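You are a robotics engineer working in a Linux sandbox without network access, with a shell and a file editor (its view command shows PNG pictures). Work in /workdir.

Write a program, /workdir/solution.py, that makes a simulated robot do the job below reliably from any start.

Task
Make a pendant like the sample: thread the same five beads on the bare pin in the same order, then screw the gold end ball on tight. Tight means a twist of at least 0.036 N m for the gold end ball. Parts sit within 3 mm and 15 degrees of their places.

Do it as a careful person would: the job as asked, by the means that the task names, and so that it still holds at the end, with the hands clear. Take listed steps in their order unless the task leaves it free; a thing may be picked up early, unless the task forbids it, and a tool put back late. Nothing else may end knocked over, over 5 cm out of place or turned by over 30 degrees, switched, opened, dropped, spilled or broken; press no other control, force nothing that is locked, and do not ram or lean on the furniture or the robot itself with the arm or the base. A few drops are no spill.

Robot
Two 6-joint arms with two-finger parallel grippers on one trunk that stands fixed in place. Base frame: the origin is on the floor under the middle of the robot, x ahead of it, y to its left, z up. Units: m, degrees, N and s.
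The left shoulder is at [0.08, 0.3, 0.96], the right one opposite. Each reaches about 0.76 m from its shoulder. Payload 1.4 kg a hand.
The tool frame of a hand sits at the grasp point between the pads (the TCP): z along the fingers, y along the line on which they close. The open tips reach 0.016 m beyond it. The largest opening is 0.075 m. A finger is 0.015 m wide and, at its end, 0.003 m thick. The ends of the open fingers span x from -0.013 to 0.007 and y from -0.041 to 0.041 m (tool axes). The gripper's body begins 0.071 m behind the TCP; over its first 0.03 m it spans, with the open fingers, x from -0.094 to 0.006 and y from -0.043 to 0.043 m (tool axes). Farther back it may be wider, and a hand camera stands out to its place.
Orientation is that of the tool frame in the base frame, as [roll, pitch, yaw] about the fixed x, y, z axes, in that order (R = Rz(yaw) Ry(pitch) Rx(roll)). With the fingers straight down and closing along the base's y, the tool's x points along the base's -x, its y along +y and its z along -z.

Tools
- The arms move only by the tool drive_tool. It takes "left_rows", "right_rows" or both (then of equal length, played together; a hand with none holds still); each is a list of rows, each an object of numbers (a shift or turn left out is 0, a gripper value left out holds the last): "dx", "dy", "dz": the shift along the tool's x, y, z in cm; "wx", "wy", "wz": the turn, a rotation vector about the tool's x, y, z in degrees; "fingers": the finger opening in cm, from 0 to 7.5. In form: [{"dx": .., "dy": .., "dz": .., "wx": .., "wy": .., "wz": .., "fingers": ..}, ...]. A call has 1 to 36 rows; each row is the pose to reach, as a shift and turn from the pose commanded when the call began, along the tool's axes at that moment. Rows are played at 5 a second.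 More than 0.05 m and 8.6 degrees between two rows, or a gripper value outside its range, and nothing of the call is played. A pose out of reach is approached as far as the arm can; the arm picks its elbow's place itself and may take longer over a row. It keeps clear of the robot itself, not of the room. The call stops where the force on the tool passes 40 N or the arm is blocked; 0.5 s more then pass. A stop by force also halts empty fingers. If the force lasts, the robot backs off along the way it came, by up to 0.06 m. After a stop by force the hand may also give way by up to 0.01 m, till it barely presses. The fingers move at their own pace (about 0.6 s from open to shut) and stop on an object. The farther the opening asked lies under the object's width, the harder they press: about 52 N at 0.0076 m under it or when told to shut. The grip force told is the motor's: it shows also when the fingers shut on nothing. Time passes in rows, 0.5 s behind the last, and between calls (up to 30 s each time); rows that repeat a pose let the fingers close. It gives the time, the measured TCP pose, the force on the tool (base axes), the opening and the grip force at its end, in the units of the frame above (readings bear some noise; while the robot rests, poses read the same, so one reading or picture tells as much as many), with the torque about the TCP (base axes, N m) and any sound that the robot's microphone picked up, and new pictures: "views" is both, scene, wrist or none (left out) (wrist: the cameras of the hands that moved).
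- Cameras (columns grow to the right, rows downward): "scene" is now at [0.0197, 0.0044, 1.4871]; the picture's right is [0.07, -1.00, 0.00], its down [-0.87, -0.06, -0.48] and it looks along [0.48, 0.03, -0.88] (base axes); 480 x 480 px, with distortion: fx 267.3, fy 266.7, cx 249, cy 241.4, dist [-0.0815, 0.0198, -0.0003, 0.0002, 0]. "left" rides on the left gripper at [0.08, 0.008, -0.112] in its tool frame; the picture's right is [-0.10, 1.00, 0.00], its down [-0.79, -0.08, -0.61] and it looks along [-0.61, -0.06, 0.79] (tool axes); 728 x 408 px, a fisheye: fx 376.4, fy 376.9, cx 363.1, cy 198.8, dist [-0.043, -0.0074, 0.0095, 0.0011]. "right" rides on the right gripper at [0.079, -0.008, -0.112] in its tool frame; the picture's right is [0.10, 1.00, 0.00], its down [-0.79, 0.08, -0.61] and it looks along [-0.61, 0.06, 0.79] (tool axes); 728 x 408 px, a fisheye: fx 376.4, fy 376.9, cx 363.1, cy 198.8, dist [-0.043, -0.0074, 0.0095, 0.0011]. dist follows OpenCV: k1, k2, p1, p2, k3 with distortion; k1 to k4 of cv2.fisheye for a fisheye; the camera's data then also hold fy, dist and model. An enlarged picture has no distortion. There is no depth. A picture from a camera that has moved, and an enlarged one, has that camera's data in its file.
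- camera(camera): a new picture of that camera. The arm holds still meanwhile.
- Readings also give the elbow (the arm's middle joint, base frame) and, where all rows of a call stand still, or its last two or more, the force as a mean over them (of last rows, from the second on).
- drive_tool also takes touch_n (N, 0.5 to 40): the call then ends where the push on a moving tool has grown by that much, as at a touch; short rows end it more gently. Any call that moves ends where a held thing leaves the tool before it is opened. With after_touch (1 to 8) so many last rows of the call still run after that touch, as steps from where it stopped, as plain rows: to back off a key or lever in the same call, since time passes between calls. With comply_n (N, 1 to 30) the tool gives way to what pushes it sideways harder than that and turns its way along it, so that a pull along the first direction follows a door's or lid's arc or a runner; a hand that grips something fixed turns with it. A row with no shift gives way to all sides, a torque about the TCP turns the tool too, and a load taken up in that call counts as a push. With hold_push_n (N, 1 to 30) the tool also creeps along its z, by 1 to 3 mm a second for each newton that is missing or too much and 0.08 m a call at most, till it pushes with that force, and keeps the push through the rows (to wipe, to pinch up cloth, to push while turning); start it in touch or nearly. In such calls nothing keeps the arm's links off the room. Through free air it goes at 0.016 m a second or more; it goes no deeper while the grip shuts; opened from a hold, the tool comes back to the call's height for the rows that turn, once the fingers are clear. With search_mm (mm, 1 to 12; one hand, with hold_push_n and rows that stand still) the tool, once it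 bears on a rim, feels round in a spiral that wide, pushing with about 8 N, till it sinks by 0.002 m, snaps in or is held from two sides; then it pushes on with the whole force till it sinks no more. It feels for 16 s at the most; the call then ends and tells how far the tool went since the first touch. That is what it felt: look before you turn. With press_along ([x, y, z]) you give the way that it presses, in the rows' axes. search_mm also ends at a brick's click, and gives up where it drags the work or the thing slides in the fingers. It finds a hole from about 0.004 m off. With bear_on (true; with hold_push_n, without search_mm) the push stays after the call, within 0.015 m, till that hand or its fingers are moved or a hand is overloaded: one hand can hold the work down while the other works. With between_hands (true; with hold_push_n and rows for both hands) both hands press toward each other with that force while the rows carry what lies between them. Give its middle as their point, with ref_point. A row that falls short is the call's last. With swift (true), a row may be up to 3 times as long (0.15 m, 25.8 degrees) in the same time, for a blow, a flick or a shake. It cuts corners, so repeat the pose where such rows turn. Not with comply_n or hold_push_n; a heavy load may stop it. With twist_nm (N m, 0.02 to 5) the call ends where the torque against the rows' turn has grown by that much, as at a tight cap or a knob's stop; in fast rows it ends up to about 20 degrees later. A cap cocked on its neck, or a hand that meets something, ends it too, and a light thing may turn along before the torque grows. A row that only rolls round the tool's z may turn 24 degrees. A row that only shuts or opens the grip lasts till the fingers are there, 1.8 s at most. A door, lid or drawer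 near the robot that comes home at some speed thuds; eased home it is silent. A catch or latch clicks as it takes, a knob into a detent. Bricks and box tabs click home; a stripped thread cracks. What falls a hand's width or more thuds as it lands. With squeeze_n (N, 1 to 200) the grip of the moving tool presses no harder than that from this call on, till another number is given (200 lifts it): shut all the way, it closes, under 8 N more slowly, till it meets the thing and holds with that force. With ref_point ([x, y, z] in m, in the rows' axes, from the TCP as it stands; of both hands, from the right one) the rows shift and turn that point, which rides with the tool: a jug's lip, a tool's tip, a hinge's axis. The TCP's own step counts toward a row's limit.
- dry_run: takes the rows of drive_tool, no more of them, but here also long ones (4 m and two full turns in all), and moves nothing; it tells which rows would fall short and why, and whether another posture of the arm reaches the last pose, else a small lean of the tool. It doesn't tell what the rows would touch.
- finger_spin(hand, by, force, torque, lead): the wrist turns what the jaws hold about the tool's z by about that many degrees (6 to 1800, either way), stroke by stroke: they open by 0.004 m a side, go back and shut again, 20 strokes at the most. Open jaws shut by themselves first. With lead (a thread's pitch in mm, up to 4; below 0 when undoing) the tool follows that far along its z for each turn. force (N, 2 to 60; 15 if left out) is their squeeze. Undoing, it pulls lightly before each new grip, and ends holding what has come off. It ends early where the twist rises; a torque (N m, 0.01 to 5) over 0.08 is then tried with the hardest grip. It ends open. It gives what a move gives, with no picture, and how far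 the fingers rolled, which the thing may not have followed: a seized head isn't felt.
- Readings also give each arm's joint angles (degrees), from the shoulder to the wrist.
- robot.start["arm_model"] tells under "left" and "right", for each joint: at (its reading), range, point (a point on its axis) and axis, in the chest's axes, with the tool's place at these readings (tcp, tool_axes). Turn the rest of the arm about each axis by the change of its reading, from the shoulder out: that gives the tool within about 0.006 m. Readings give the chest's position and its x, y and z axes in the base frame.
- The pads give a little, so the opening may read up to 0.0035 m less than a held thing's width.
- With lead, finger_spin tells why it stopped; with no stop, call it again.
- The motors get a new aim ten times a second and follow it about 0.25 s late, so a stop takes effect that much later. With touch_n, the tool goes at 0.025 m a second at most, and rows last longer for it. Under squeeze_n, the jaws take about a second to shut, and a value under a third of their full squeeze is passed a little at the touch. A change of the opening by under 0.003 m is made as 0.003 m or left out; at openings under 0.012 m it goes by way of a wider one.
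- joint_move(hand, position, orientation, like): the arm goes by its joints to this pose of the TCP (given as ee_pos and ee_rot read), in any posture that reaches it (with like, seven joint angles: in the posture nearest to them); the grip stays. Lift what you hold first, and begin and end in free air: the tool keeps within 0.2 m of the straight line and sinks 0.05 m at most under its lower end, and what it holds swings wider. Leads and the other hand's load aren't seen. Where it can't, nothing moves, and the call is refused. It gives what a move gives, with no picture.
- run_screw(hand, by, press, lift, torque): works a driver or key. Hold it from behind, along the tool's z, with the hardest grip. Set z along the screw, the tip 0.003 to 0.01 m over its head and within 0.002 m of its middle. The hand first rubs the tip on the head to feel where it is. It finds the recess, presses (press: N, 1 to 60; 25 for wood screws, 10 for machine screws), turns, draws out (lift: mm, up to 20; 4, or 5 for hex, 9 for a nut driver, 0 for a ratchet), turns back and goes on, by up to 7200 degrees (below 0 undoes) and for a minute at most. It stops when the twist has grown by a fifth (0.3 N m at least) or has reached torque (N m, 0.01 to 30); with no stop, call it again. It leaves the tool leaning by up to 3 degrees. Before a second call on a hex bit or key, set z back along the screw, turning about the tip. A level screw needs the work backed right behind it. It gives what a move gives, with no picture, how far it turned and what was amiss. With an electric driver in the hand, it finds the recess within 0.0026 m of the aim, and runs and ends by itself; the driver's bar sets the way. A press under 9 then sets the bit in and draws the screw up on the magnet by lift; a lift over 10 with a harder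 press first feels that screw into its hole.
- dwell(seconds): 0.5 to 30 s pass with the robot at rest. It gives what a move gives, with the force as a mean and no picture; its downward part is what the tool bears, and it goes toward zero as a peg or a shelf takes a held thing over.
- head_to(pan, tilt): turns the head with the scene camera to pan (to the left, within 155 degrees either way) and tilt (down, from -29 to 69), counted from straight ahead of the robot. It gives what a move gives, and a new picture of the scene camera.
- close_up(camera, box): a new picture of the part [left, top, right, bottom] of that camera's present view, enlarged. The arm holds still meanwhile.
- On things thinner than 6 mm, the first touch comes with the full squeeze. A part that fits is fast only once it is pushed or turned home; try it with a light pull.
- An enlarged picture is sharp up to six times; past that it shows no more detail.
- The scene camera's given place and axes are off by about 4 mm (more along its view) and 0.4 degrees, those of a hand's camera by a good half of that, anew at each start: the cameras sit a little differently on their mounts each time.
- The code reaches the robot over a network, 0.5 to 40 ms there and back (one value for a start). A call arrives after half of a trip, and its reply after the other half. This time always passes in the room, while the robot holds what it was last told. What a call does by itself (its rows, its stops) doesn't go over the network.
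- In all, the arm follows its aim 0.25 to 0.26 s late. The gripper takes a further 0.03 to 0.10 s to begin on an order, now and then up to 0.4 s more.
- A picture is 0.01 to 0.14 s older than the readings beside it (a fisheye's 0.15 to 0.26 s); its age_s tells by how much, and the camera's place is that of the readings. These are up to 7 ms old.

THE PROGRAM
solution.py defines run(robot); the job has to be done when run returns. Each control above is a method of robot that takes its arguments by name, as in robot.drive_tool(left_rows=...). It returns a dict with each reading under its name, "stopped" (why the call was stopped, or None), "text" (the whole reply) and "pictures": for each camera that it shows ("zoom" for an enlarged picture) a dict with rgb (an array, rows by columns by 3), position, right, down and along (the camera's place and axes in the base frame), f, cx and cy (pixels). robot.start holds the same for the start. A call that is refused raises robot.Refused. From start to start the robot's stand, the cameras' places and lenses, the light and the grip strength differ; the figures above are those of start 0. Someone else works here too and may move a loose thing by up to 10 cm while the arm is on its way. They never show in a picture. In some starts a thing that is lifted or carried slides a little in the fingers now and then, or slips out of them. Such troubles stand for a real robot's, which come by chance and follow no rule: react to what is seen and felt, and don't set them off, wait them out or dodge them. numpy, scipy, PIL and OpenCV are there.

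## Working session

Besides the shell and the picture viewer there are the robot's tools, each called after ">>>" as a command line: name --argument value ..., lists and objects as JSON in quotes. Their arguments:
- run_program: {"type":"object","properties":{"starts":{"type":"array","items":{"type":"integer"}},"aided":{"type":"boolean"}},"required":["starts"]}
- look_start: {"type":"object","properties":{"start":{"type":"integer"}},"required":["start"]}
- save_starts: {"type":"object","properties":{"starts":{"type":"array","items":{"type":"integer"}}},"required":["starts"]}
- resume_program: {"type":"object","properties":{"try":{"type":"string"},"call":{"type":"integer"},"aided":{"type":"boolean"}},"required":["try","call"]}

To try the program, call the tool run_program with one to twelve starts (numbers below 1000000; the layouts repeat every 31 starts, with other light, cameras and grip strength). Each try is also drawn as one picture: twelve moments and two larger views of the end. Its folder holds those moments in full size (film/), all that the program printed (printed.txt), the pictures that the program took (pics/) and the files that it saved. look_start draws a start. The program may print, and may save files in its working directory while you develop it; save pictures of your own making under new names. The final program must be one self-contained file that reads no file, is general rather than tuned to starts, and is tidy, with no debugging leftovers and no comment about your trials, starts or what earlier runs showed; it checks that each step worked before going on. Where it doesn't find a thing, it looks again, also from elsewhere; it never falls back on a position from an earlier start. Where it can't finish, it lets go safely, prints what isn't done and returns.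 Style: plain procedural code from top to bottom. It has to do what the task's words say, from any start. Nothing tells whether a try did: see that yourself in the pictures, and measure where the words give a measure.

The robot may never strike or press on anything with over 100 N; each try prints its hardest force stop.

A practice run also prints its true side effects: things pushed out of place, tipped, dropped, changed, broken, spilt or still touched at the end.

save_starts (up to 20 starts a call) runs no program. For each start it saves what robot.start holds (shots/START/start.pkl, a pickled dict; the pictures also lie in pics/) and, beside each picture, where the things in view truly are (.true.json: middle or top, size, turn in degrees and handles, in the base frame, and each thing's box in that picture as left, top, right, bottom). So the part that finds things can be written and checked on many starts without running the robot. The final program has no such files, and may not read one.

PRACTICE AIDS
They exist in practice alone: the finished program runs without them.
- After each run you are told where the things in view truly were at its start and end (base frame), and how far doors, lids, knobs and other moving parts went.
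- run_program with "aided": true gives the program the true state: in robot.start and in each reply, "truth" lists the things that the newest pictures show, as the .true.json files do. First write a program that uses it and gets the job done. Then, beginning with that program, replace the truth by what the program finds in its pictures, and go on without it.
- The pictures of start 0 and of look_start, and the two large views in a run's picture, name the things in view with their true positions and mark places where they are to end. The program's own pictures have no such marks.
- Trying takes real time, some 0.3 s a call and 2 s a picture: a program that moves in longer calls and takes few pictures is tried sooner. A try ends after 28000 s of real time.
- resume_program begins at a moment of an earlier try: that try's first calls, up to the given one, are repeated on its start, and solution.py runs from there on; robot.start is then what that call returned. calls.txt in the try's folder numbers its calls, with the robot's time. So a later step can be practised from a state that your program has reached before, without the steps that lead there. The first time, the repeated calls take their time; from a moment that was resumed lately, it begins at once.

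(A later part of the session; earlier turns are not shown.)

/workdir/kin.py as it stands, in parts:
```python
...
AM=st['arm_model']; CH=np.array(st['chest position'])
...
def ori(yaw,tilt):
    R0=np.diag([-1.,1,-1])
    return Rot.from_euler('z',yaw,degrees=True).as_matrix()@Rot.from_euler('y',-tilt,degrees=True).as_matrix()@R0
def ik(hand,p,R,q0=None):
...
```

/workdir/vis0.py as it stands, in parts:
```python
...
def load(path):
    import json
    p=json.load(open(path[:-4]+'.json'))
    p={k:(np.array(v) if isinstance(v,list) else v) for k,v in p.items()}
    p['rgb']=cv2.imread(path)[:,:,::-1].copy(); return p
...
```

```bash
cd /workdir; cat src/x0.py src/x4.py; cat off.py mont.py
```

```text
OFF={'black':(-45,65,823.5),'blue':(-45,110,824.5),'silver':(-50,-110,823.5),'gold':(-50,-155,826),'green':(30,110,824.5),'pink':(30,155,824.5),'red':(-50,-65,823.5),'white':(-45,155,825.5)}
def truth_places(robot):
    T={t['name']:np.array(t['centre']) for t in robot.start['truth']}
    pin=T['sample pendant']-[0.05,-0.135,0]; pin[2]=0
    for k,v in OFF.items(): PLACES[k]=pin+np.array(v)*MM
    PLACES['pin']=pin+0.896*UP
def truth(name):
    return [(t['name'],t['centre'],t.get('tilt'),t.get('yaw')) for t in NOW.get('truth',[]) if name in t['name']]
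def pin_yaw(hand):
    return (heading('left',PLACES['pin'])+heading('right',PLACES['pin']))/2-25*SIDE[hand]
def watch_place(hand):
    a=np.radians(pin_yaw(hand))
    return PLACES['pin']-0.16*np.array([np.cos(a),np.sin(a),0])+0.035*UP
def prepare(robot):
    wake(robot); truth_places(robot)
    for hand in OTHER:
        p,R=true_pose(hand)
        travel(robot,hand,[(p+0.09*UP,R)],opening=0.034)
        calibrate_mount(robot,hand)
    for hand in OTHER:
        P=PLACES['pin']+[-0.10,0.20*SIDE[hand],0.06]
        travel(robot,hand,[(P,attitude(heading(hand,P)-25*SIDE[hand],20))],opening=0.075)
        register(robot,hand,0.03)
        travel(robot,hand,[(watch_place(hand),attitude(pin_yaw(hand)))])
        register(robot,hand,0.012)
        pic=look(robot,hand,PLACES['pin'])
        tip,sc=find_pin(pic,PLACES['pin'],PIN_LENGTH,8*MM)
        log('pin',hand,(tip-PLACES['pin'])/MM,sc)
        record(hand,'pin',pic,tip); fit_zeros(hand)
def in_hand(robot,hand,name,held):
    p,R=true_pose(hand,held)
    b,sc=find_bead(look(robot,hand,p),name,p,4*MM,0.04)
    log('held',(held+R.T@(b-p))/MM,round(sc,2),NOW[hand+'_opening'])
    return held+R.T@(b-p)
def pick(robot,hand,name):
    tool=attitude(heading(hand,PLACES[name]))
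    bead=PLACES[name]
    above=bead+0.02*UP-0.01*tool[:,2]
    travel(robot,hand,[(np.r_[above[:2],PLACES['pin'][2]+0.02],tool),(above,tool)],opening=0.03)
    for k in range(4):
        pic=look(robot,hand,bead)
        bead,sc=find_bead(pic,name,bead,10*MM if k==0 else 4*MM)
        p,R=true_pose(hand); miss=R.T@(bead-p)
        log('pick',name,k,'miss',miss/MM,'score',round(sc,2),'vs map',(bead-PLACES[name])/MM)
        if (np.abs(miss)<np.array([1.5,0.6,1.8])*MM).all(): break
        if k==0: travel(robot,hand,[(aimed_pose(hand)[0]+bead+0.006*UP-p,tool)],pace=0.005)
        creep_to(robot,hand,bead,0.7*MM,1.2*MM)
    set_fingers(robot,hand,0,squeeze_n=10)
    in_hand(robot,hand,name,GRASP)
    travel(robot,hand,[(aimed_pose(hand)[0]+0.035*UP,tool)],pace=0.008)
    return in_hand(robot,hand,name,GRASP)
def offset(robot,hand,name,held,bare):
    rows=[]; bead=true_pose(hand,held)[0]; gap=bead-PLACES['pin']
    for h in (hand,OTHER[hand]):
        pic=look(robot,h,PLACES['pin']+0.004*UP)
        tip,s1=find_pin(pic,PLACES['pin'],bare,5*MM)
        b,s2=find_bead(pic,name,bead if h==hand else tip+gap,2*MM if h==hand else 5*MM,0.02)
        ray=unit(b-pic['position'])
        b=pic['position']+ray*((tip-pic['position']+gap)@ray)
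        gap=b-tip
        rows.append((gap-ray,gap))
        log('  view',h,'tip',(tip-PLACES['pin'])/MM,round(s1,2),'bead-tip',gap/MM,round(s2,2))
    return crossing(rows)
def line_up(robot,hand,name,held,bare):
    half=SHAPES[name][2]*MM; tool=attitude(pin_yaw(hand))
    P=PLACES['pin']+0.015*UP; p,R=true_pose(hand,held)
    travel(robot,hand,[(np.r_[p[:2],P[2]+0.015],R),(P+0.015*UP,tool)],point=held)
    travel(robot,hand,[(P+0.004*UP,tool)],point=held,pace=0.004)
    creep_to(robot,hand,P,1.5*MM,2*MM,held)
    for k in range(2):
        d=offset(robot,hand,name,held,bare); tip=true_pose(hand,held)[0]-d
        log('thread',name,k,d/MM,'tip vs map',(tip-PLACES['pin'])/MM)
        creep_to(robot,hand,tip+0.014*UP,0.6*MM,2*MM,held)
    creep_to(robot,hand,tip+(half+0.002)*UP,0.7*MM,1.5*MM,held)
    return tip
def back_off(robot,hand):
    p,R=aimed_pose(hand)
    travel(robot,hand,[(p-0.03*R[:,2],R)],pace=0.01)
    travel(robot,hand,[(watch_place(hand),attitude(pin_yaw(hand)))],opening=0.075)
def store(name,**k):
    pickle.dump((ARMS,PLACES,k),open(name+'.pkl','wb')); log('STORED',name)
def run(robot):
    prepare(robot)
    bare=PIN_LENGTH
    for name in ('green','silver','white','pink','black'):
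        hand='left' if PLACES[name][1]>PLACES['pin'][1] else 'right'
        held=pick(robot,hand,name)
        tip=line_up(robot,hand,name,held,bare)
        creep_to(robot,hand,tip-0.003*UP,2*MM,1.5*MM,held,3*MM,8)
        in_hand(robot,hand,name,held); look(robot,OTHER[hand],PLACES['pin'])
        set_fingers(robot,hand,0.03)
        bare-=2*SHAPES[name][2]*MM
        back_off(robot,hand)
    store('beads')
    held=pick(robot,'right','gold')
    tip=line_up(robot,'right','gold',held,bare)
    store('ball',held=held,tip=tip)
import os,sys,glob,json,shutil
sys.path.insert(0,'/workdir')
from vis0 import load,pixel_ray
from mont import mont
shutil.rmtree('/tmp/off',ignore_errors=True); os.makedirs('/tmp/off'); os.chdir('/tmp/off')
exec(''.join(open('/workdir/src/'+f).read() for f in sorted(os.listdir('/workdir/src')) if f[1]=='_' and f[0]<'x'))
def show(cols,scale,pat='*'): mont([cv2.imread(f) for f in sorted(glob.glob(f'/tmp/off/d*{pat}.jpg'))],cols,'/tmp/m.png',scale)
import sys,cv2,numpy as np
def mont(files,cols,out,scale=1.0,label=False):
    ims=[cv2.imread(f) if isinstance(f,str) else f for f in files]
    ims=[cv2.resize(i,None,fx=scale,fy=scale,interpolation=cv2.INTER_AREA) if scale!=1 else i for i in ims]
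    h=max(i.shape[0] for i in ims); w=max(i.shape[1] for i in ims)
    rows=(len(ims)+cols-1)//cols
    M=np.zeros((rows*h,cols*w,3),np.uint8)
    for k,i in enumerate(ims):
        M[k//cols*h:k//cols*h+i.shape[0],k%cols*w:k%cols*w+i.shape[1]]=i
        if isinstance(files[k],str): cv2.putText(M,files[k].split('/')[-1][:-4],(k%cols*w+3,k//cols*h+12),0,0.4,(0,255,255),1)
    cv2.imwrite(out,M)
if __name__=='__main__':
    mont(sys.argv[3:],int(sys.argv[1]),'/tmp/m.png',float(sys.argv[2]))
```

```bash
cd /workdir; ls runs | tail -8; ls runs/018_start5 | head -150 | tr '\n' ' '; echo; grep -v creep runs/018_start5/dbg.txt | cut -c1-170
```

```text
014_start7
015_start7
016_start7
017_start1
017_start6
017_start7
018_start1
018_start5
ball.pkl beads.pkl calls.txt d001_tip.jpg d002_tip.jpg d003_tip.jpg d004_tip.jpg d005_green.jpg d006_pink.jpg d007_blue.jpg d008_black.jpg d009_white.jpg d010_green.jpg d011_pink.jpg d012_blue.jpg d013_black.jpg d014_white.jpg d015_green.jpg d016_pink.jpg d017_blue.jpg d018_black.jpg d019_red.jpg d020_white.jpg d021_silver.jpg d022_gold.jpg d023_green.jpg d024_pink.jpg d025_blue.jpg d026_black.jpg d027_red.jpg d028_white.jpg d029_silver.jpg d030_gold.jpg d031_pin.jpg d032_red.jpg d033_silver.jpg d034_gold.jpg d035_red.jpg d036_silver.jpg d037_gold.jpg d038_green.jpg d039_pink.jpg d040_blue.jpg d041_black.jpg d042_red.jpg d043_white.jpg d044_silver.jpg d045_gold.jpg d046_green.jpg d047_pink.jpg d048_blue.jpg d049_black.jpg d050_red.jpg d051_white.jpg d052_silver.jpg d053_gold.jpg d054_pin.jpg d055_green.jpg d056_green.jpg d057_green.jpg d058_green.jpg d059_pin.jpg d060_green.jpg d061_pin.jpg d062_green.jpg d063_pin.jpg d064_green.jpg d065_pin.jpg d066_green.jpg d067_green.jpg d068_silver.jpg d069_silver.jpg d070_silver.jpg d071_silver.jpg d072_pin.jpg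 d073_silver.jpg d074_pin.jpg d075_silver.jpg d076_pin.jpg d077_silver.jpg d078_pin.jpg d079_silver.jpg d080_silver.jpg d081_white.jpg d082_white.jpg d083_white.jpg d084_white.jpg d085_white.jpg d086_white.jpg d087_pin.jpg d088_white.jpg d089_pin.jpg d090_white.jpg d091_pin.jpg d092_white.jpg d093_pin.jpg d094_white.jpg d095_white.jpg d096_pink.jpg d097_pink.jpg d098_pink.jpg d099_pink.jpg d100_pink.jpg d101_pink.jpg d102_pin.jpg d103_pink.jpg d104_pin.jpg d105_pink.jpg d106_pin.jpg d107_pink.jpg d108_pin.jpg d109_pink.jpg d110_pink.jpg d111_black.jpg d112_black.jpg d113_black.jpg d114_black.jpg d115_black.jpg d116_black.jpg d117_pin.jpg d118_black.jpg d119_pin.jpg d120_black.jpg d121_pin.jpg d122_black.jpg d123_pin.jpg d124_black.jpg d125_black.jpg d126_gold.jpg d127_gold.jpg d128_gold.jpg d129_gold.jpg d130_gold.jpg d131_pin.jpg d132_gold.jpg d133_pin.jpg d134_gold.jpg d135_pin.jpg d136_gold.jpg d137_pin.jpg d138_gold.jpg dbg.txt film film.png pics printed.txt solution.py 
   1.6 mount left [-2.31  0.06 -2.9 ] 1.0090896837366352 [ 0.21 33.69  0.09]
   3.5 mount right [ 0.57 -1.07 -2.09] 1.01420625397258 [  0.07 -34.21   0.27]
   6.5 zeros left [ 0.79 -1.2   0.84 -1.26  1.3   1.15] [0.5 0.1 0.3 0.3 0.5]
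   6.5 zeros left [ 0.27 -1.25  0.78 -1.05  0.73  0.7 ] [0.2 0.2 0.3 1.  0.6]
  10.3 zeros left [ 0.56 -0.59  0.74 -1.57  0.86  0.55] [1.7 1.3 0.7 1.9 0.3 1.  1.3 0.9 1.2 1.1 1.1 1.3 1. ]
  10.3 zeros left [ 0.57 -0.61  0.77 -1.6   0.87  0.54] [1.7 1.3 0.7 1.9 0.3 0.9 1.2 0.9 1.2 1.1 1.2 1.2 0.9]
  10.3 pin left [ 0.51  0.91 -0.09] 0.476488322019577
  10.3 zeros left [ 0.65 -0.6   0.77 -1.61  0.96  0.57] [1.8 1.4 0.8 2.1 0.3 0.9 1.2 0.9 1.1 1.1 1.2 1.2 0.8 0.8]
  15.2 zeros right [ 0.3  -0.4  -0.21  0.97  1.03  0.77] [1.2 1.4 5.4]
  15.2 zeros right [ 0.3  -0.44 -0.2   0.98  1.04  0.71] [1.1 1.4 5. ]
  18.4 zeros right [-1.16  0.8  -0.57  0.57 -0.7  -1.94] [0.9 1.1 5.8 0.5 0.4 0.6 0.9 0.6 0.4 1.  1.8]
  18.4 zeros right [-1.15  0.82 -0.61  0.62 -0.69 -1.94] [0.9 1.1 5.8 0.4 0.5 0.5 0.9 0.4 0.4 0.9 1.4]
  18.4 pin right [ 0.03 -0.49 -0.53] 0.40374305844306946
  18.4 zeros right [-1.09  0.86 -0.68  0.68 -0.63 -1.9 ] [0.8 1.1 5.8 0.4 0.5 0.6 1.  0.5 0.5 0.9 1.4 0.6]
  23.8 pick green 0 miss [12.82 -0.37 32.21] score 0.66 vs map [ 1.48 -0.47  0.93]
  35.8 pick green 1 miss [-0.47 -0.19 -0.23] score 0.59 vs map [ 1.16 -0.41  1.83]
  38.1    fingers left 0 0.0148 11.7  []
  38.1 held [-1.95 -0.27 10.73] 0.43 0.0148
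  40.0 held [-2.02 -0.47 10.68] 0.51 0.0148
  46.5   view left tip [ 1.26 -0.9   3.  ] 0.36 bead-tip [-1.18  0.48 13.83] 0.47
  46.5   view right tip [ 0.5  -1.37 -0.25] 0.39 bead-tip [-3.57  3.14  9.8 ] 0.15
  46.5 thread green 0 [-4.02  2.17 12.49] tip vs map [ 3.91 -2.36  4.42]
  50.2   view left tip [2.09 0.32 2.95] 0.36 bead-tip [ 1.81 -2.65 14.14] 0.49
  50.2   view right tip [ 0.52 -1.48 -0.34] 0.39 bead-tip [-0.43 -0.   10.4 ] 0.15
  50.2 thread green 1 [-0.98 -0.96 12.96] tip vs map [ 4.68 -1.29  4.51]
  69.1 held [-4.89 -0.73 15.76] 0.33 0.0151
  70.7    fingers left 0.03 0.0299 0.0  []
  76.5 pick silver 0 miss [16.33 -4.75 26.01] score 0.56 vs map [-0.9  -5.24  1.86]
  81.0 pick silver 1 miss [-0.16  0.28  0.89] score 0.61 vs map [-0.36 -5.11  0.77]
  83.3    fingers right 0 0.014 7.5  []
  83.3 held [ 0.54  0.73 10.19] 0.51 0.014
  85.3 held [ 0.39  0.55 10.21] 0.49 0.0137
  92.8   view right tip [ 1.74 -3.84  0.18] 0.41 bead-tip [-1.64  4.71 15.34] 0.5
  92.8   view left tip [0.54 0.89 0.  ] 0.48 bead-tip [-4.01  3.33 10.67] 0.2
  92.8 thread silver 0 [-3.71  3.97 13.35] tip vs map [ 3.96 -3.18  2.26]
 106.9   view right tip [ 0.37 -3.26 -1.98] 0.21 bead-tip [ 3.54 -0.7  17.96] 0.51
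 106.9   view left tip [0.64 1.06 0.  ] 0.46 bead-tip [-0.56 -4.83 13.1 ] 0.19
 106.9 thread silver 1 [-1.92 -2.94 16.87] tip vs map [ 5.99 -0.82 -0.78]
 119.7 held [ 2.85  0.62 -0.11] 0.18 0.0137
 121.2    fingers right 0.03 0.0299 0.1  []
 127.1 pick white 0 miss [15.23  2.15 34.48] score 0.64 vs map [ 2.71 -0.36 -2.24]
 130.5 pick white 1 miss [-1.3  -0.85 -0.15] score 0.57 vs map [ 3.49 -1.51 -1.42]
 142.1 pick white 2 miss [-0.47 -0.74 -0.5 ] score 0.57 vs map [ 2.67 -2.07 -1.13]
 143.2 pick white 3 miss [-0.48 -0.61 -0.51] score 0.59 vs map [ 2.53 -2.28 -1.12]
 145.3    fingers left 0 0.0162 6.5  []
 145.3 held [-3.1  -0.3   8.71] 0.53 0.0162
 147.2 held [-3.38 -0.4   9.27] 0.51 0.0162
 154.2   view left tip [ 1.18 -0.73  2.77] 0.33 bead-tip [-0.81 -0.04 14.  ] 0.52
 154.2   view right tip [ 0.69 -1.51  0.29] 0.4 bead-tip [-3.67  4.08  9.96] 0.1
 154.2 thread white 0 [-5.17  2.67 13.13] tip vs map [ 5.36 -3.23  3.75]
 159.8   view left tip [2.09 0.52 2.77] 0.34 bead-tip [ 3.47 -4.47 15.51] 0.56
 159.8   view right tip [ 0.63 -1.6  -0.04] 0.38 bead-tip [ 0.45  0.43 11.63] 0.08
 159.8 thread white 1 [-1.69 -1.21 14.98] tip vs map [ 6.99 -2.42  3.27]
 181.8 held [-2.23 -2.18 10.26] 0.21 0.0162
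 183.3    fingers left 0.03 0.0302 0.1  []
 190.0 pick pink 0 miss [13.63 -0.17 34.03] score 0.67 vs map [ 1.58 -0.61 -0.68]
 194.7 pick pink 1 miss [-2.71 -0.81  2.43] score 0.53 vs map [ 4.95 -2.85 -1.66]
 205.7 pick pink 2 miss [ 2.06 -0.21 -3.25] score 0.58 vs map [ 1.73 -1.87  0.54]
 215.8 pick pink 3 miss [-2.19 -0.19  3.97] score 0.52 vs map [ 5.16 -3.28 -1.41]
 229.1    fingers left 0 0.0151 6.6  []
 229.1 held [ 1.98 -0.05  3.81] 0.5 0.0151
 231.1 held [ 1.71 -0.15  4.12] 0.58 0.0148
 239.2   view left tip [ 1.01 -0.67  2.41] 0.34 bead-tip [-0.79  0.65 12.75] 0.5
 239.2   view right tip [ 1.74 -3.93  0.58] 0.39 bead-tip [-2.09  4.22 13.28] 0.16
 239.2 thread pink 0 [-4.54  3.14 14.24] tip vs map [ 4.55 -3.33  1.37]
 243.9   view left tip [ 1.6  -0.5   3.08] 0.35 bead-tip [ 2.62 -3.54 12.38] 0.48
 243.9   view right tip [ 1.66 -3.99  0.26] 0.41 bead-tip [ 1.59 -1.05 12.08] 0.19
 243.9 thread pink 1 [ 0.   -1.81 13.06] tip vs map [ 4.11 -1.85  2.6 ]
 264.4 held [ 2.06 -0.69 10.15] 0.17 0.0148
 265.9    fingers left 0.03 0.0299 0.0  []
 271.7 pick black 0 miss [14.24 -0.1  32.27] score 0.52 vs map [ 3.64 -1.32 -2.19]
 277.2 pick black 1 miss [-0.32  0.33 -4.37] score 0.56 vs map [1.59 0.27 1.79]
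 283.3 pick black 2 miss [-1.16 -0.02  2.8 ] score 0.56 vs map [ 3.31 -1.19  0.84]
 289.0 pick black 3 miss [ 2.86  0.13 -3.76] score 0.58 vs map [0.59 1.61 2.62]
 304.9    fingers left 0 0.013 6.9  []
 304.9 held [-2.37 -0.78 14.11] 0.4 0.013
 306.8 held [-1.07 -0.68 11.26] 0.51 0.013
 314.3   view left tip [ 1.08 -0.89  2.73] 0.36 bead-tip [-0.8   1.2  11.87] 0.52
 314.3   view right tip [ 1.82 -4.31  0.35] 0.39 bead-tip [ 0.35 -0.62 13.52] 0.23
 314.3 thread black 0 [ 1.04  0.01 12.19] tip vs map [-1.02 -0.18  3.15]
 323.7   view left tip [ 1.52 -0.4   2.83] 0.37 bead-tip [-2.49  0.94 13.69] 0.52
 323.7   view right tip [ 1.77 -4.2   0.33] 0.39 bead-tip [-1.27 -0.8  15.75] 0.23
 323.7 thread black 1 [-0.81 -0.17 14.29] tip vs map [-0.49  0.33  2.76]
 343.7 held [-0.14 -0.23 10.23] 0.47 0.013
 345.2    fingers left 0.03 0.0302 0.2  []
 348.7 STORED beads
 351.4 pick gold 0 miss [11.92 -4.23 31.79] score 0.49 vs map [ 3.88 -2.94 -1.45]
 365.5 pick gold 1 miss [ 2.38 -0.02 -2.1 ] score 0.39 vs map [ 1.43 -3.5  -0.42]
 371.3 pick gold 2 miss [-0.56  0.11  1.38] score 0.41 vs map [ 2.09 -2.86 -0.63]
 373.8    fingers right 0 0.013 12.7  []
 373.8 held [3.7  0.   4.64] 0.36 0.013
 375.7 held [3.69 0.19 5.01] 0.4 0.013
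 383.4   view right tip [ 1.93 -3.85  0.47] 0.33 bead-tip [-0.71  4.39 15.93] 0.38
 383.4   view left tip [ 0.45  0.78 -0.04] 0.35 bead-tip [-2.66  3.58 11.23] 0.16
 383.4 thread gold 0 [-1.91  3.97 13.67] tip vs map [ 3.23 -3.39  2.96]
 390.5   view right tip [ 1.2  -3.15 -0.42] 0.13 bead-tip [ 1.37  0.1  18.29] 0.38
 390.5   view left tip [0.52 0.86 0.  ] 0.34 bead-tip [-0.44 -0.93 14.29] 0.11
 390.5 thread gold 1 [ 0.03 -0.44 16.46] tip vs map [ 2.68 -3.04  1.3 ]
 404.1 STORED ball
```

```bash
cd /workdir; python3 mont.py 6 0.9 $(ls runs/018_start5/d0{59,60,61,62,63,64,65,66,67,72,73,74,75,76,77,78,79,80}_*.jpg); ls runs/018_start5/pics | head -150 | tr '\n' ' '
```

```text
000_left.json 000_left.png 000_right.json 000_right.png 000_scene.json 000_scene.png 002_zoom.json 002_zoom.png 004_zoom.json 004_zoom.png 007_zoom.json 007_zoom.png 008_zoom.json 008_zoom.png 009_zoom.json 009_zoom.png 010_zoom.json 010_zoom.png 011_zoom.json 011_zoom.png 013_zoom.json 013_zoom.png 014_zoom.json 014_zoom.png 015_zoom.json 015_zoom.png 016_zoom.json 016_zoom.png 017_zoom.json 017_zoom.png 018_zoom.json 018_zoom.png 019_zoom.json 019_zoom.png 020_zoom.json 020_zoom.png 021_zoom.json 021_zoom.png 024_zoom.json 024_zoom.png 025_zoom.json 025_zoom.png 026_zoom.json 026_zoom.png 029_zoom.json 029_zoom.png 030_zoom.json 030_zoom.png 031_zoom.json 031_zoom.png 032_zoom.json 032_zoom.png 033_zoom.json 033_zoom.png 034_zoom.json 034_zoom.png 035_zoom.json 035_zoom.png 036_zoom.json 036_zoom.png 037_zoom.json 037_zoom.png 040_zoom.json 040_zoom.png 054_zoom.json 054_zoom.png 056_zoom.json 056_zoom.png 059_zoom.json 059_zoom.png 065_zoom.json 065_zoom.png 066_zoom.json 066_zoom.png 070_zoom.json 070_zoom.png 071_zoom.json 071_zoom.png 091_zoom.json 091_zoom.png 092_zoom.json 092_zoom.png 098_zoom.json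 098_zoom.png 103_zoom.json 103_zoom.png 105_zoom.json 105_zoom.png 108_zoom.json 108_zoom.png 115_zoom.json 115_zoom.png 116_zoom.json 116_zoom.png 132_zoom.json 132_zoom.png 133_zoom.json 133_zoom.png 146_zoom.json 146_zoom.png 147_zoom.json 147_zoom.png 153_zoom.json 153_zoom.png 157_zoom.json 157_zoom.png 171_zoom.json 171_zoom.png 173_zoom.json 173_zoom.png 176_zoom.json 176_zoom.png 178_zoom.json 178_zoom.png 184_zoom.json 184_zoom.png 185_zoom.json 185_zoom.png 190_zoom.json 190_zoom.png 191_zoom.json 191_zoom.png 215_zoom.json 215_zoom.png 216_zoom.json 216_zoom.png 221_zoom.json 221_zoom.png 226_zoom.json 226_zoom.png 239_zoom.json 239_zoom.png 251_zoom.json 251_zoom.png 265_zoom.json 265_zoom.png 267_zoom.json 267_zoom.png 274_zoom.json 274_zoom.png 275_zoom.json 275_zoom.png 279_zoom.json 279_zoom.png 280_zoom.json 280_zoom.png 300_zoom.json 300_zoom.png 302_zoom.json 302_zoom.png 
```

View /tmp/m.png

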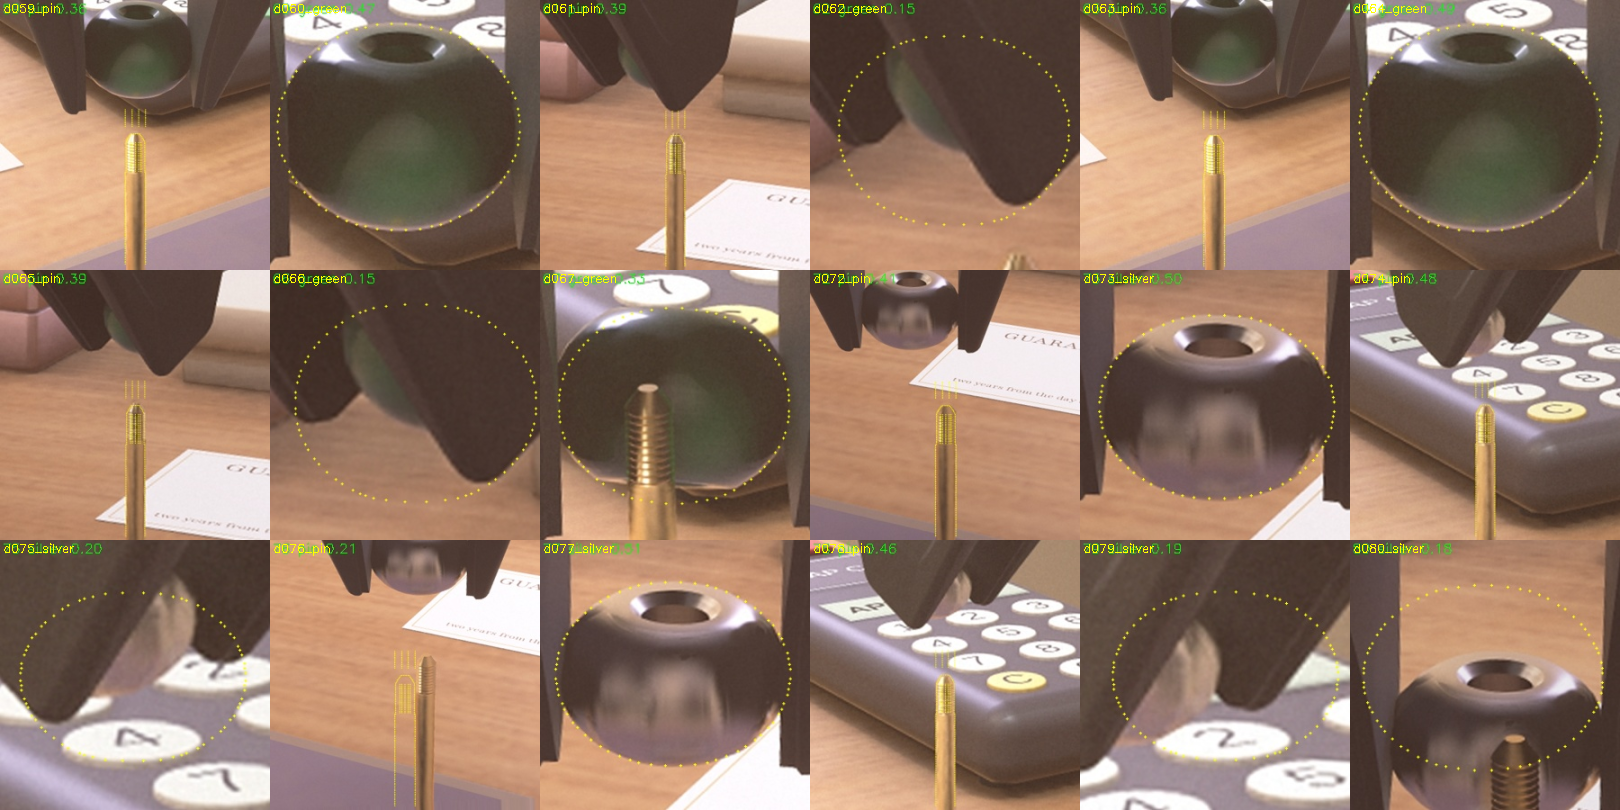

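```bash
cd /workdir; python3 mont.py 5 1.0 $(ls runs/018_start5/d{096,097,098,099,101,111,112,113,114,116,126,127,128,129,130}_*.jpg)
```

```text
(no output)
```

View /tmp/m.png

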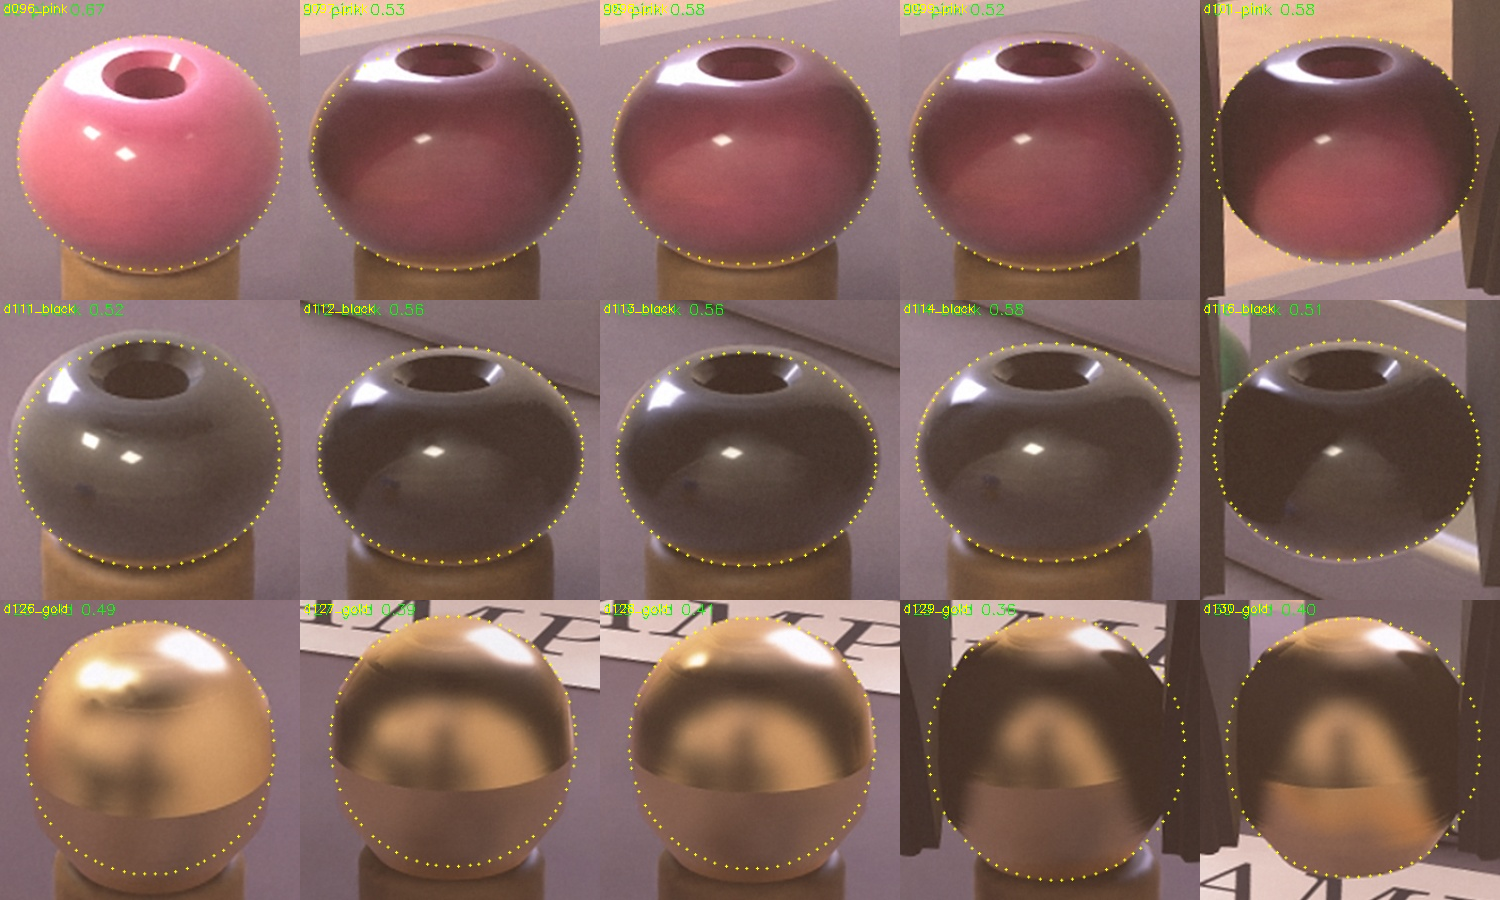

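```bash
cd /workdir; cat kin.py | head -60; python3 -c "
import pickle,numpy as np
s=pickle.load(open('shots/0/start.pkl','rb'))
m=s['arm_model']
for h in m:
    print(h)
    for k,v in m[h].items(): print(k,np.round(v,3).tolist() if not isinstance(v,str) else v)
"
```

```text
import numpy as np,pickle
from scipy.spatial.transform import Rotation as Rot
from scipy.optimize import least_squares
st=pickle.load(open('/workdir/shots/0/start.pkl','rb'))
AM=st['arm_model']; CH=np.array(st['chest position'])
def fk(hand,q):
    m=AM[hand]; p=np.array(m['tcp']); R=np.array(m['tool_axes']).T
    for i in range(6,-1,-1):
        a=np.array(m['axis'][i])
        if not a.any(): continue
        r=Rot.from_rotvec(a/np.linalg.norm(a)*np.radians(q[i]-m['at'][i])).as_matrix()
        c=np.array(m['point'][i]); p=c+r@(p-c); R=r@R
    return p+CH,R
def ori(yaw,tilt):
    R0=np.diag([-1.,1,-1])
    return Rot.from_euler('z',yaw,degrees=True).as_matrix()@Rot.from_euler('y',-tilt,degrees=True).as_matrix()@R0
def ik(hand,p,R,q0=None):
    m=AM[hand]; idx=[0,1,3,4,5,6]
    lo=np.array(m['range'])[idx,0]; hi=np.array(m['range'])[idx,1]; lo[2]=14
    def f(x):
        q=np.zeros(7); q[idx]=x
        pp,RR=fk(hand,q)
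        return np.r_[pp-p,0.2*Rot.from_matrix(RR@R.T).as_rotvec()]
    s=least_squares(f,np.array(m['at'] if q0 is None else q0)[idx],bounds=(lo,hi),max_nfev=60)
    q=np.zeros(7); q[idx]=s.x
    return q,np.linalg.norm(s.fun)
if __name__=='__main__':
    for pin in [(0.525,0),(0.475,0),(0.375,-0.05),(0.425,-0.15)]:
        az=np.degrees(np.arctan2(pin[1]+0.3,pin[0]-0.06))
        print(pin,'az',round(az))
        for tilt in [0,20,30,45,60,75]:
            ok=[]
            for dy in range(-120,121,10):
                q,e=ik('right',np.array([*pin,0.90]),ori(az+dy,tilt))
                if e<3e-4 and q[3]>35: ok.append(dy)
            q,e=ik('right',np.array([*pin,0.90]),ori(az,tilt))
            print('  tilt',tilt,(min(ok),max(ok),len(ok)) if ok else None,q.round(),round(e,4))
def jac(hand,q):
    p,R=fk(hand,q); J=[]
    for i in [0,1,3,4,5,6]:
        d=q.copy(); d[i]+=0.01
        p2,R2=fk(hand,d); J.append(np.r_[(p2-p)*1000,np.degrees(Rot.from_matrix(R2@R.T).as_rotvec())]/0.01)
    return np.array(J).T
left
at [0.31, 26.76, 0.0, 93.35, 60.0, 90.16, -0.25]
range [[-148.0, 173.0], [-88.0, 118.0], [0.0, 0.0], [2.0, 175.0], [-88.0, 88.0], [2.0, 178.0], [-118.0, 118.0]]
point [[0.06, 0.3, -0.041], [0.08, 0.3, 0.0], [0.08, 0.3, 0.0], [0.199, 0.299, 0.236], [0.441, 0.298, 0.165], [0.48, 0.298, 0.091], [0.441, 0.298, 0.056]]
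axis [[0.0, 0.0, -1.0], [0.005, 1.0, 0.0], [0.0, 0.0, 0.0], [0.005, 1.0, 0.0], [0.005, 1.0, 0.0], [1.0, -0.005, -0.002], [0.002, -0.003, 1.0]]Traceback (most recent call last):
  File "<string>", line 7, in <module>
    for k,v in m[h].items(): print(k,np.round(v,3).tolist() if not isinstance(v,str) else v)
                                     ~~~~~~~~^^^^^
    return _wrapfunc(a, 'round', decimals=decimals, out=out)
    return _wrapit(obj, method, *args, **kwds)
    result = getattr(arr, method)(*args, **kwds)
numpy._core._exceptions._UFuncOutputCastingError: Cannot cast ufunc 'multiply' output from dtype('float64') to dtype('bool') with casting rule 'same_kind'
```

```bash
cd /workdir; cat > kin2.py <<'E'
from kin import *
import sys
def ranges(ok):
    out=[];s=None
    for a in ok:
        if s is None: s=p=a
        elif a==p+5: p=a
        else: out.append((s,p)); s=p=a
    if s is not None: out.append((s,p))
    return out
def feas(hand,P,yaw,tilt,az):
    R=ori(yaw,tilt); p=np.array(P)-R[:,2]*0.010
    q0=np.array(AM[hand]['at']); q0[0]=-az; q0[6]=np.clip(((yaw-az+180)%360-180),-110,110)
    q,e=ik(hand,p,R,q0)
    return e<3e-4 and q[3]>28 and abs(q[4])<85 and abs(q[6])<115,q
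for pin in [(0.525,0),(0.475,0.05),(0.425,0),(0.375,-0.05)]:
    az=np.degrees(np.arctan2(pin[1]+0.3,pin[0]-0.06))
    print(pin,'az',round(az),'dist',round(np.hypot(pin[1]+0.3,pin[0]-0.06),3))
    for tilt in [20,10,0,-10,-20,-33]:
        ok=[dy for dy in range(-180,181,5) if abs(dy)%10==0 and feas('right',[*pin,0.915],az+dy,tilt,az)[0]]
        print('  tilt',tilt,ok)
E
time python3 kin2.py
```

```text
(0.525, 0) az 33 dist 0.553
  tilt 20 []
  tilt 10 []
  tilt 0 []
  tilt -10 []
  tilt -20 []
  tilt -33 [-120]
(0.475, 0.05) az 40 dist 0.543
  tilt 20 []
  tilt 10 []
  tilt 0 []
  tilt -10 []
  tilt -20 [-120]
  tilt -33 [-120, -110]
(0.425, 0) az 39 dist 0.472
  tilt 20 [-80, -70, -60, -50, -40, -30, -20, -10, 0, 10, 20, 30, 40, 50]
  tilt 10 [-80, -70, -60, -50, -40, -30, -20, -10, 0, 10, 20, 30, 40, 50]
  tilt 0 [-110, -100]
  tilt -10 [-120, -110, -100]
  tilt -20 [-120, -110, -100]
  tilt -33 [-120, -110, -100]
(0.375, -0.05) az 38 dist 0.402
  tilt 20 [-110, -100, -90, -80, -70, -60, -50, -40, -30, -20, -10, 0, 10, 20, 30, 40, 50]
  tilt 10 [-110, -100, -90, -80, -70, -60, -50, -40, -30, -20, -10, 0, 10, 20, 30, 40, 50]
  tilt 0 [-120, -110, -100, -90, -80, -70, -60, -50, -40, -30, -20, -10, 0, 10, 20, 30, 40, 50]
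  tilt -10 [-120, -110, -100, -90, -80, -70, -60]
  tilt -20 [-120, -110, -100, -90, -80]
  tilt -33 [-120, -110, -100, -90]
real	0m17.117s
user	0m17.185s
sys	0m0.028s
```

```bash
cd /workdir; cat > kin2.py <<'E'
from kin import *
np.set_printoptions(suppress=True,linewidth=200)
def feas(hand,P,yaw,tilt,az):
    R=ori(yaw,tilt); p=np.array(P)-R[:,2]*0.010
    q0=np.array(AM[hand]['at']); q0[0]=-az; q0[6]=-np.clip(((yaw-az+180)%360-180),-110,110)
    best=None
    for s in (1,-1):
        q0[6]*=s
        q,e=ik(hand,p,R,q0)
        if best is None or e<best[1]: best=(q,e)
    return best
for pin in [(0.525,0,0.91),(0.425,0,0.91),(0.375,0.05,0.91),(0.475,-0.11,0.825),(0.555,-0.11,0.825),(0.33,-0.21,0.825),(0.375,-0.305,0.825)]:
    az=np.degrees(np.arctan2(pin[1]+0.3,pin[0]-0.06))
    print(pin,'az',round(az),'dist',round(np.hypot(pin[1]+0.3,pin[0]-0.06),3))
    for tilt in [-25,-33,-40]:
        for dy in (-130,-125,-120,-115,-110,-100,-90):
            q,e=feas('right',pin,az+dy,tilt,az)
            if e<3e-4: print('  tilt',tilt,dy,q.round())
E
time python3 kin2.py
```

```text
(0.525, 0, 0.91) az 33 dist 0.553
  tilt -25 -125 [ 22.  53.   0.  50.  67.  67. 116.]
  tilt -25 -120 [ 22.  58.   0.  40.  73.  66. 110.]
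  tilt -25 -115 [ 21.  67.   0.  23.  84.  66. 105.]
  tilt -33 -125 [ 20.  50.   0.  60.  57.  60. 116.]
  tilt -33 -120 [ 20.  54.   0.  51.  64.  59. 110.]
  tilt -33 -115 [ 19.  61.   0.  39.  73.  58. 103.]
  tilt -40 -125 [ 18.  48.   0.  67.  49.  53. 116.]
  tilt -40 -120 [ 18.  53.   0.  58.  57.  52. 109.]
  tilt -40 -115 [ 18.  59.   0.  46.  67.  51. 103.]
  tilt -40 -110 [17. 70.  0. 25. 81. 50. 96.]
(0.425, 0, 0.91) az 39 dist 0.472
  tilt -25 -125 [ 26.  32.   0.  86.  53.  67. 114.]
  tilt -25 -120 [ 26.  35.   0.  81.  57.  66. 108.]
  tilt -25 -115 [ 26.  38.   0.  76.  61.  66. 102.]
  tilt -25 -110 [25. 41.  0. 71. 66. 65. 97.]
  tilt -25 -100 [25. 48.  0. 58. 76. 65. 86.]
  tilt -25 -90 [26. 58.  0. 41. 88. 66. 75.]
  tilt -33 -125 [ 24.  31.   0.  91.  45.  59. 113.]
  tilt -33 -120 [ 24.  34.   0.  86.  51.  58. 107.]
  tilt -33 -115 [ 23.  38.   0.  80.  56.  57. 101.]
  tilt -33 -110 [23. 41.  0. 74. 62. 57. 94.]
  tilt -33 -100 [23. 50.  0. 59. 75. 57. 83.]
  tilt -40 -125 [ 22.  31.   0.  96.  39.  52. 113.]
  tilt -40 -120 [ 22.  34.   0.  90.  46.  51. 106.]
  tilt -40 -115 [21. 38.  0. 83. 53. 50. 99.]
  tilt -40 -110 [21. 42.  0. 76. 60. 50. 92.]
  tilt -40 -100 [21. 52.  0. 59. 76. 50. 80.]
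(0.375, 0.05, 0.91) az 48 dist 0.471
  tilt -25 -125 [ 35.  32.   0.  86.  52.  67. 114.]
  tilt -25 -120 [ 35.  34.   0.  82.  56.  66. 108.]
  tilt -25 -115 [ 34.  37.   0.  77.  61.  66. 102.]
  tilt -25 -110 [34. 41.  0. 71. 65. 65. 97.]
  tilt -25 -100 [34. 48.  0. 59. 75. 65. 86.]
  tilt -25 -90 [34. 57.  0. 42. 87. 66. 75.]
  tilt -33 -125 [ 33.  31.   0.  92.  45.  59. 113.]
  tilt -33 -120 [ 32.  34.   0.  86.  51.  58. 107.]
  tilt -33 -115 [ 32.  37.   0.  81.  56.  57. 100.]
  tilt -33 -110 [32. 41.  0. 74. 62. 57. 94.]
  tilt -33 -100 [32. 49.  0. 60. 75. 57. 83.]
  tilt -40 -125 [ 31.  31.   0.  96.  39.  52. 113.]
  tilt -40 -120 [ 30.  34.   0.  90.  46.  51. 106.]
  tilt -40 -115 [30. 38.  0. 84. 52. 50. 99.]
  tilt -40 -110 [30. 42.  0. 77. 60. 50. 92.]
  tilt -40 -100 [30. 52.  0. 60. 75. 50. 80.]
(0.475, -0.11, 0.825) az 25 dist 0.456
  tilt -25 -125 [ 11.  36.   0. 100.  34.  67. 113.]
  tilt -25 -120 [ 11.  38.   0.  96.  39.  66. 108.]
  tilt -25 -115 [ 10.  41.   0.  91.  43.  65. 102.]
  tilt -25 -110 [10. 43.  0. 87. 47. 65. 96.]
  tilt -25 -100 [10. 49.  0. 76. 57. 65. 85.]
  tilt -25 -90 [11. 55.  0. 65. 66. 66. 75.]
  tilt -33 -125 [  9.  37.   0. 104.  28.  59. 112.]
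  tilt -33 -120 [  8.  39.   0.  99.  33.  58. 106.]
  tilt -33 -115 [  8.  42.   0.  94.  39.  57. 100.]
  tilt -33 -110 [ 8. 45.  0. 88. 45. 57. 94.]
  tilt -33 -100 [ 8. 52.  0. 76. 57. 57. 82.]
  tilt -33 -90 [ 8. 59.  0. 61. 70. 58. 71.]
  tilt -40 -125 [  7.  38.   0. 107.  22.  52. 112.]
  tilt -40 -120 [  6.  41.   0. 101.  29.  51. 105.]
  tilt -40 -115 [ 6. 44.  0. 95. 36. 50. 98.]
  tilt -40 -110 [ 6. 47.  0. 89. 43. 50. 92.]
  tilt -40 -100 [ 6. 55.  0. 74. 58. 51. 79.]
  tilt -40 -90 [ 7. 64.  0. 57. 74. 52. 67.]
(0.555, -0.11, 0.825) az 21 dist 0.53
  tilt -25 -125 [ 10.  51.   0.  74.  45.  67. 116.]
  tilt -25 -120 [  9.  54.   0.  68.  50.  66. 110.]
  tilt -25 -115 [  9.  57.   0.  62.  56.  66. 104.]
  tilt -25 -110 [ 9. 61.  0. 54. 62. 65. 98.]
  tilt -25 -100 [ 9. 73.  0. 31. 78. 65. 87.]
  tilt -33 -125 [  7.  50.   0.  79.  37.  60. 115.]
  tilt -33 -120 [  7.  53.   0.  73.  44.  58. 109.]
  tilt -33 -115 [  7.  57.   0.  66.  51.  58. 103.]
  tilt -33 -110 [ 7. 61.  0. 57. 58. 57. 97.]
  tilt -33 -100 [ 7. 75.  0. 29. 78. 57. 85.]
  tilt -40 -125 [  6.  50.   0.  83.  30.  53. 115.]
  tilt -40 -120 [  5.  54.   0.  76.  38.  52. 109.]
  tilt -40 -115 [  5.  58.   0.  68.  46.  51. 102.]
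  tilt -40 -110 [ 5. 63.  0. 59. 56. 50. 95.]
  tilt -40 -100 [ 5. 79.  0. 25. 80. 50. 82.]
(0.33, -0.21, 0.825) az 18 dist 0.285
  tilt -25 -130 [ -4.   5.   0. 145.  22.  66. 109.]
  tilt -25 -125 [ -5.   8.   0. 142.  25.  66. 103.]
  tilt -25 -120 [ -5.  10.   0. 139.  28.  65.  97.]
  tilt -25 -115 [ -5.  13.   0. 136.  31.  65.  91.]
  tilt -25 -110 [ -5.  15.   0. 133.  34.  65.  86.]
  tilt -25 -100 [ -5.  20.   0. 126.  40.  66.  76.]
  tilt -25 -90 [ -3.  24.   0. 120.  46.  67.  66.]
  tilt -33 -130 [ -9.   8.   0. 148.  16.  58. 105.]
  tilt -33 -125 [ -9.  11.   0. 144.  20.  57.  99.]
  tilt -33 -120 [ -9.  14.   0. 140.  25.  57.  93.]
  tilt -33 -115 [ -9.  17.   0. 136.  29.  57.  87.]
  tilt -33 -110 [ -9.  19.   0. 132.  33.  57.  81.]
  tilt -33 -100 [ -8.  24.   0. 125.  41.  59.  70.]
  tilt -33 -90 [ -7.  29.   0. 117.  49.  60.  61.]
  tilt -40 -130 [-12.  12.   0. 149.  11.  51. 102.]
  tilt -40 -125 [-13.  15.   0. 145.  17.  50.  95.]
  tilt -40 -120 [-13.  18.   0. 140.  23.  50.  89.]
  tilt -40 -115 [-12.  21.   0. 136.  28.  50.  82.]
  tilt -40 -110 [-12.  24.   0. 131.  34.  51.  76.]
  tilt -40 -100 [-11.  29.   0. 123.  44.  53.  66.]
  tilt -40 -90 [ -9.  34.   0. 114.  52.  55.  56.]
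(0.375, -0.305, 0.825) az -1 dist 0.315
  tilt -25 -130 [-21.  11.   0. 139.  22.  67. 112.]
  tilt -25 -125 [-22.  13.   0. 136.  25.  66. 106.]
  tilt -25 -120 [-22.  15.   0. 132.  28.  65. 100.]
  tilt -25 -115 [-22.  17.   0. 129.  32.  65.  94.]
  tilt -25 -110 [-22.  20.   0. 126.  35.  65.  89.]
  tilt -25 -100 [-22.  24.   0. 119.  42.  65.  78.]
  tilt -25 -90 [-21.  29.   0. 112.  48.  67.  68.]
  tilt -33 -130 [-25.  13.   0. 142.  15.  58. 109.]
  tilt -33 -125 [-25.  15.   0. 138.  20.  58. 102.]
  tilt -33 -120 [-26.  18.   0. 134.  25.  57.  96.]
  tilt -33 -115 [-26.  21.   0. 130.  29.  57.  90.]
  tilt -33 -110 [-26.  23.   0. 126.  34.  57.  84.]
  tilt -33 -100 [-25.  28.   0. 118.  43.  58.  73.]
  tilt -33 -90 [-24.  33.   0. 110.  51.  60.  63.]
  tilt -40 -130 [-28.  16.   0. 144.  10.  51. 107.]
  tilt -40 -125 [-28.  19.   0. 139.  16.  50. 100.]
  tilt -40 -120 [-29.  22.   0. 135.  22.  50.  93.]
  tilt -40 -115 [-29.  24.   0. 130.  28.  50.  86.]
  tilt -40 -110 [-28.  27.   0. 125.  34.  50.  80.]
  tilt -40 -100 [-27.  33.   0. 116.  45.  52.  69.]
  tilt -40 -90 [-26.  38.   0. 107.  55.  54.  59.]
real	0m4.770s
user	0m4.927s
sys	0m0.032s
```

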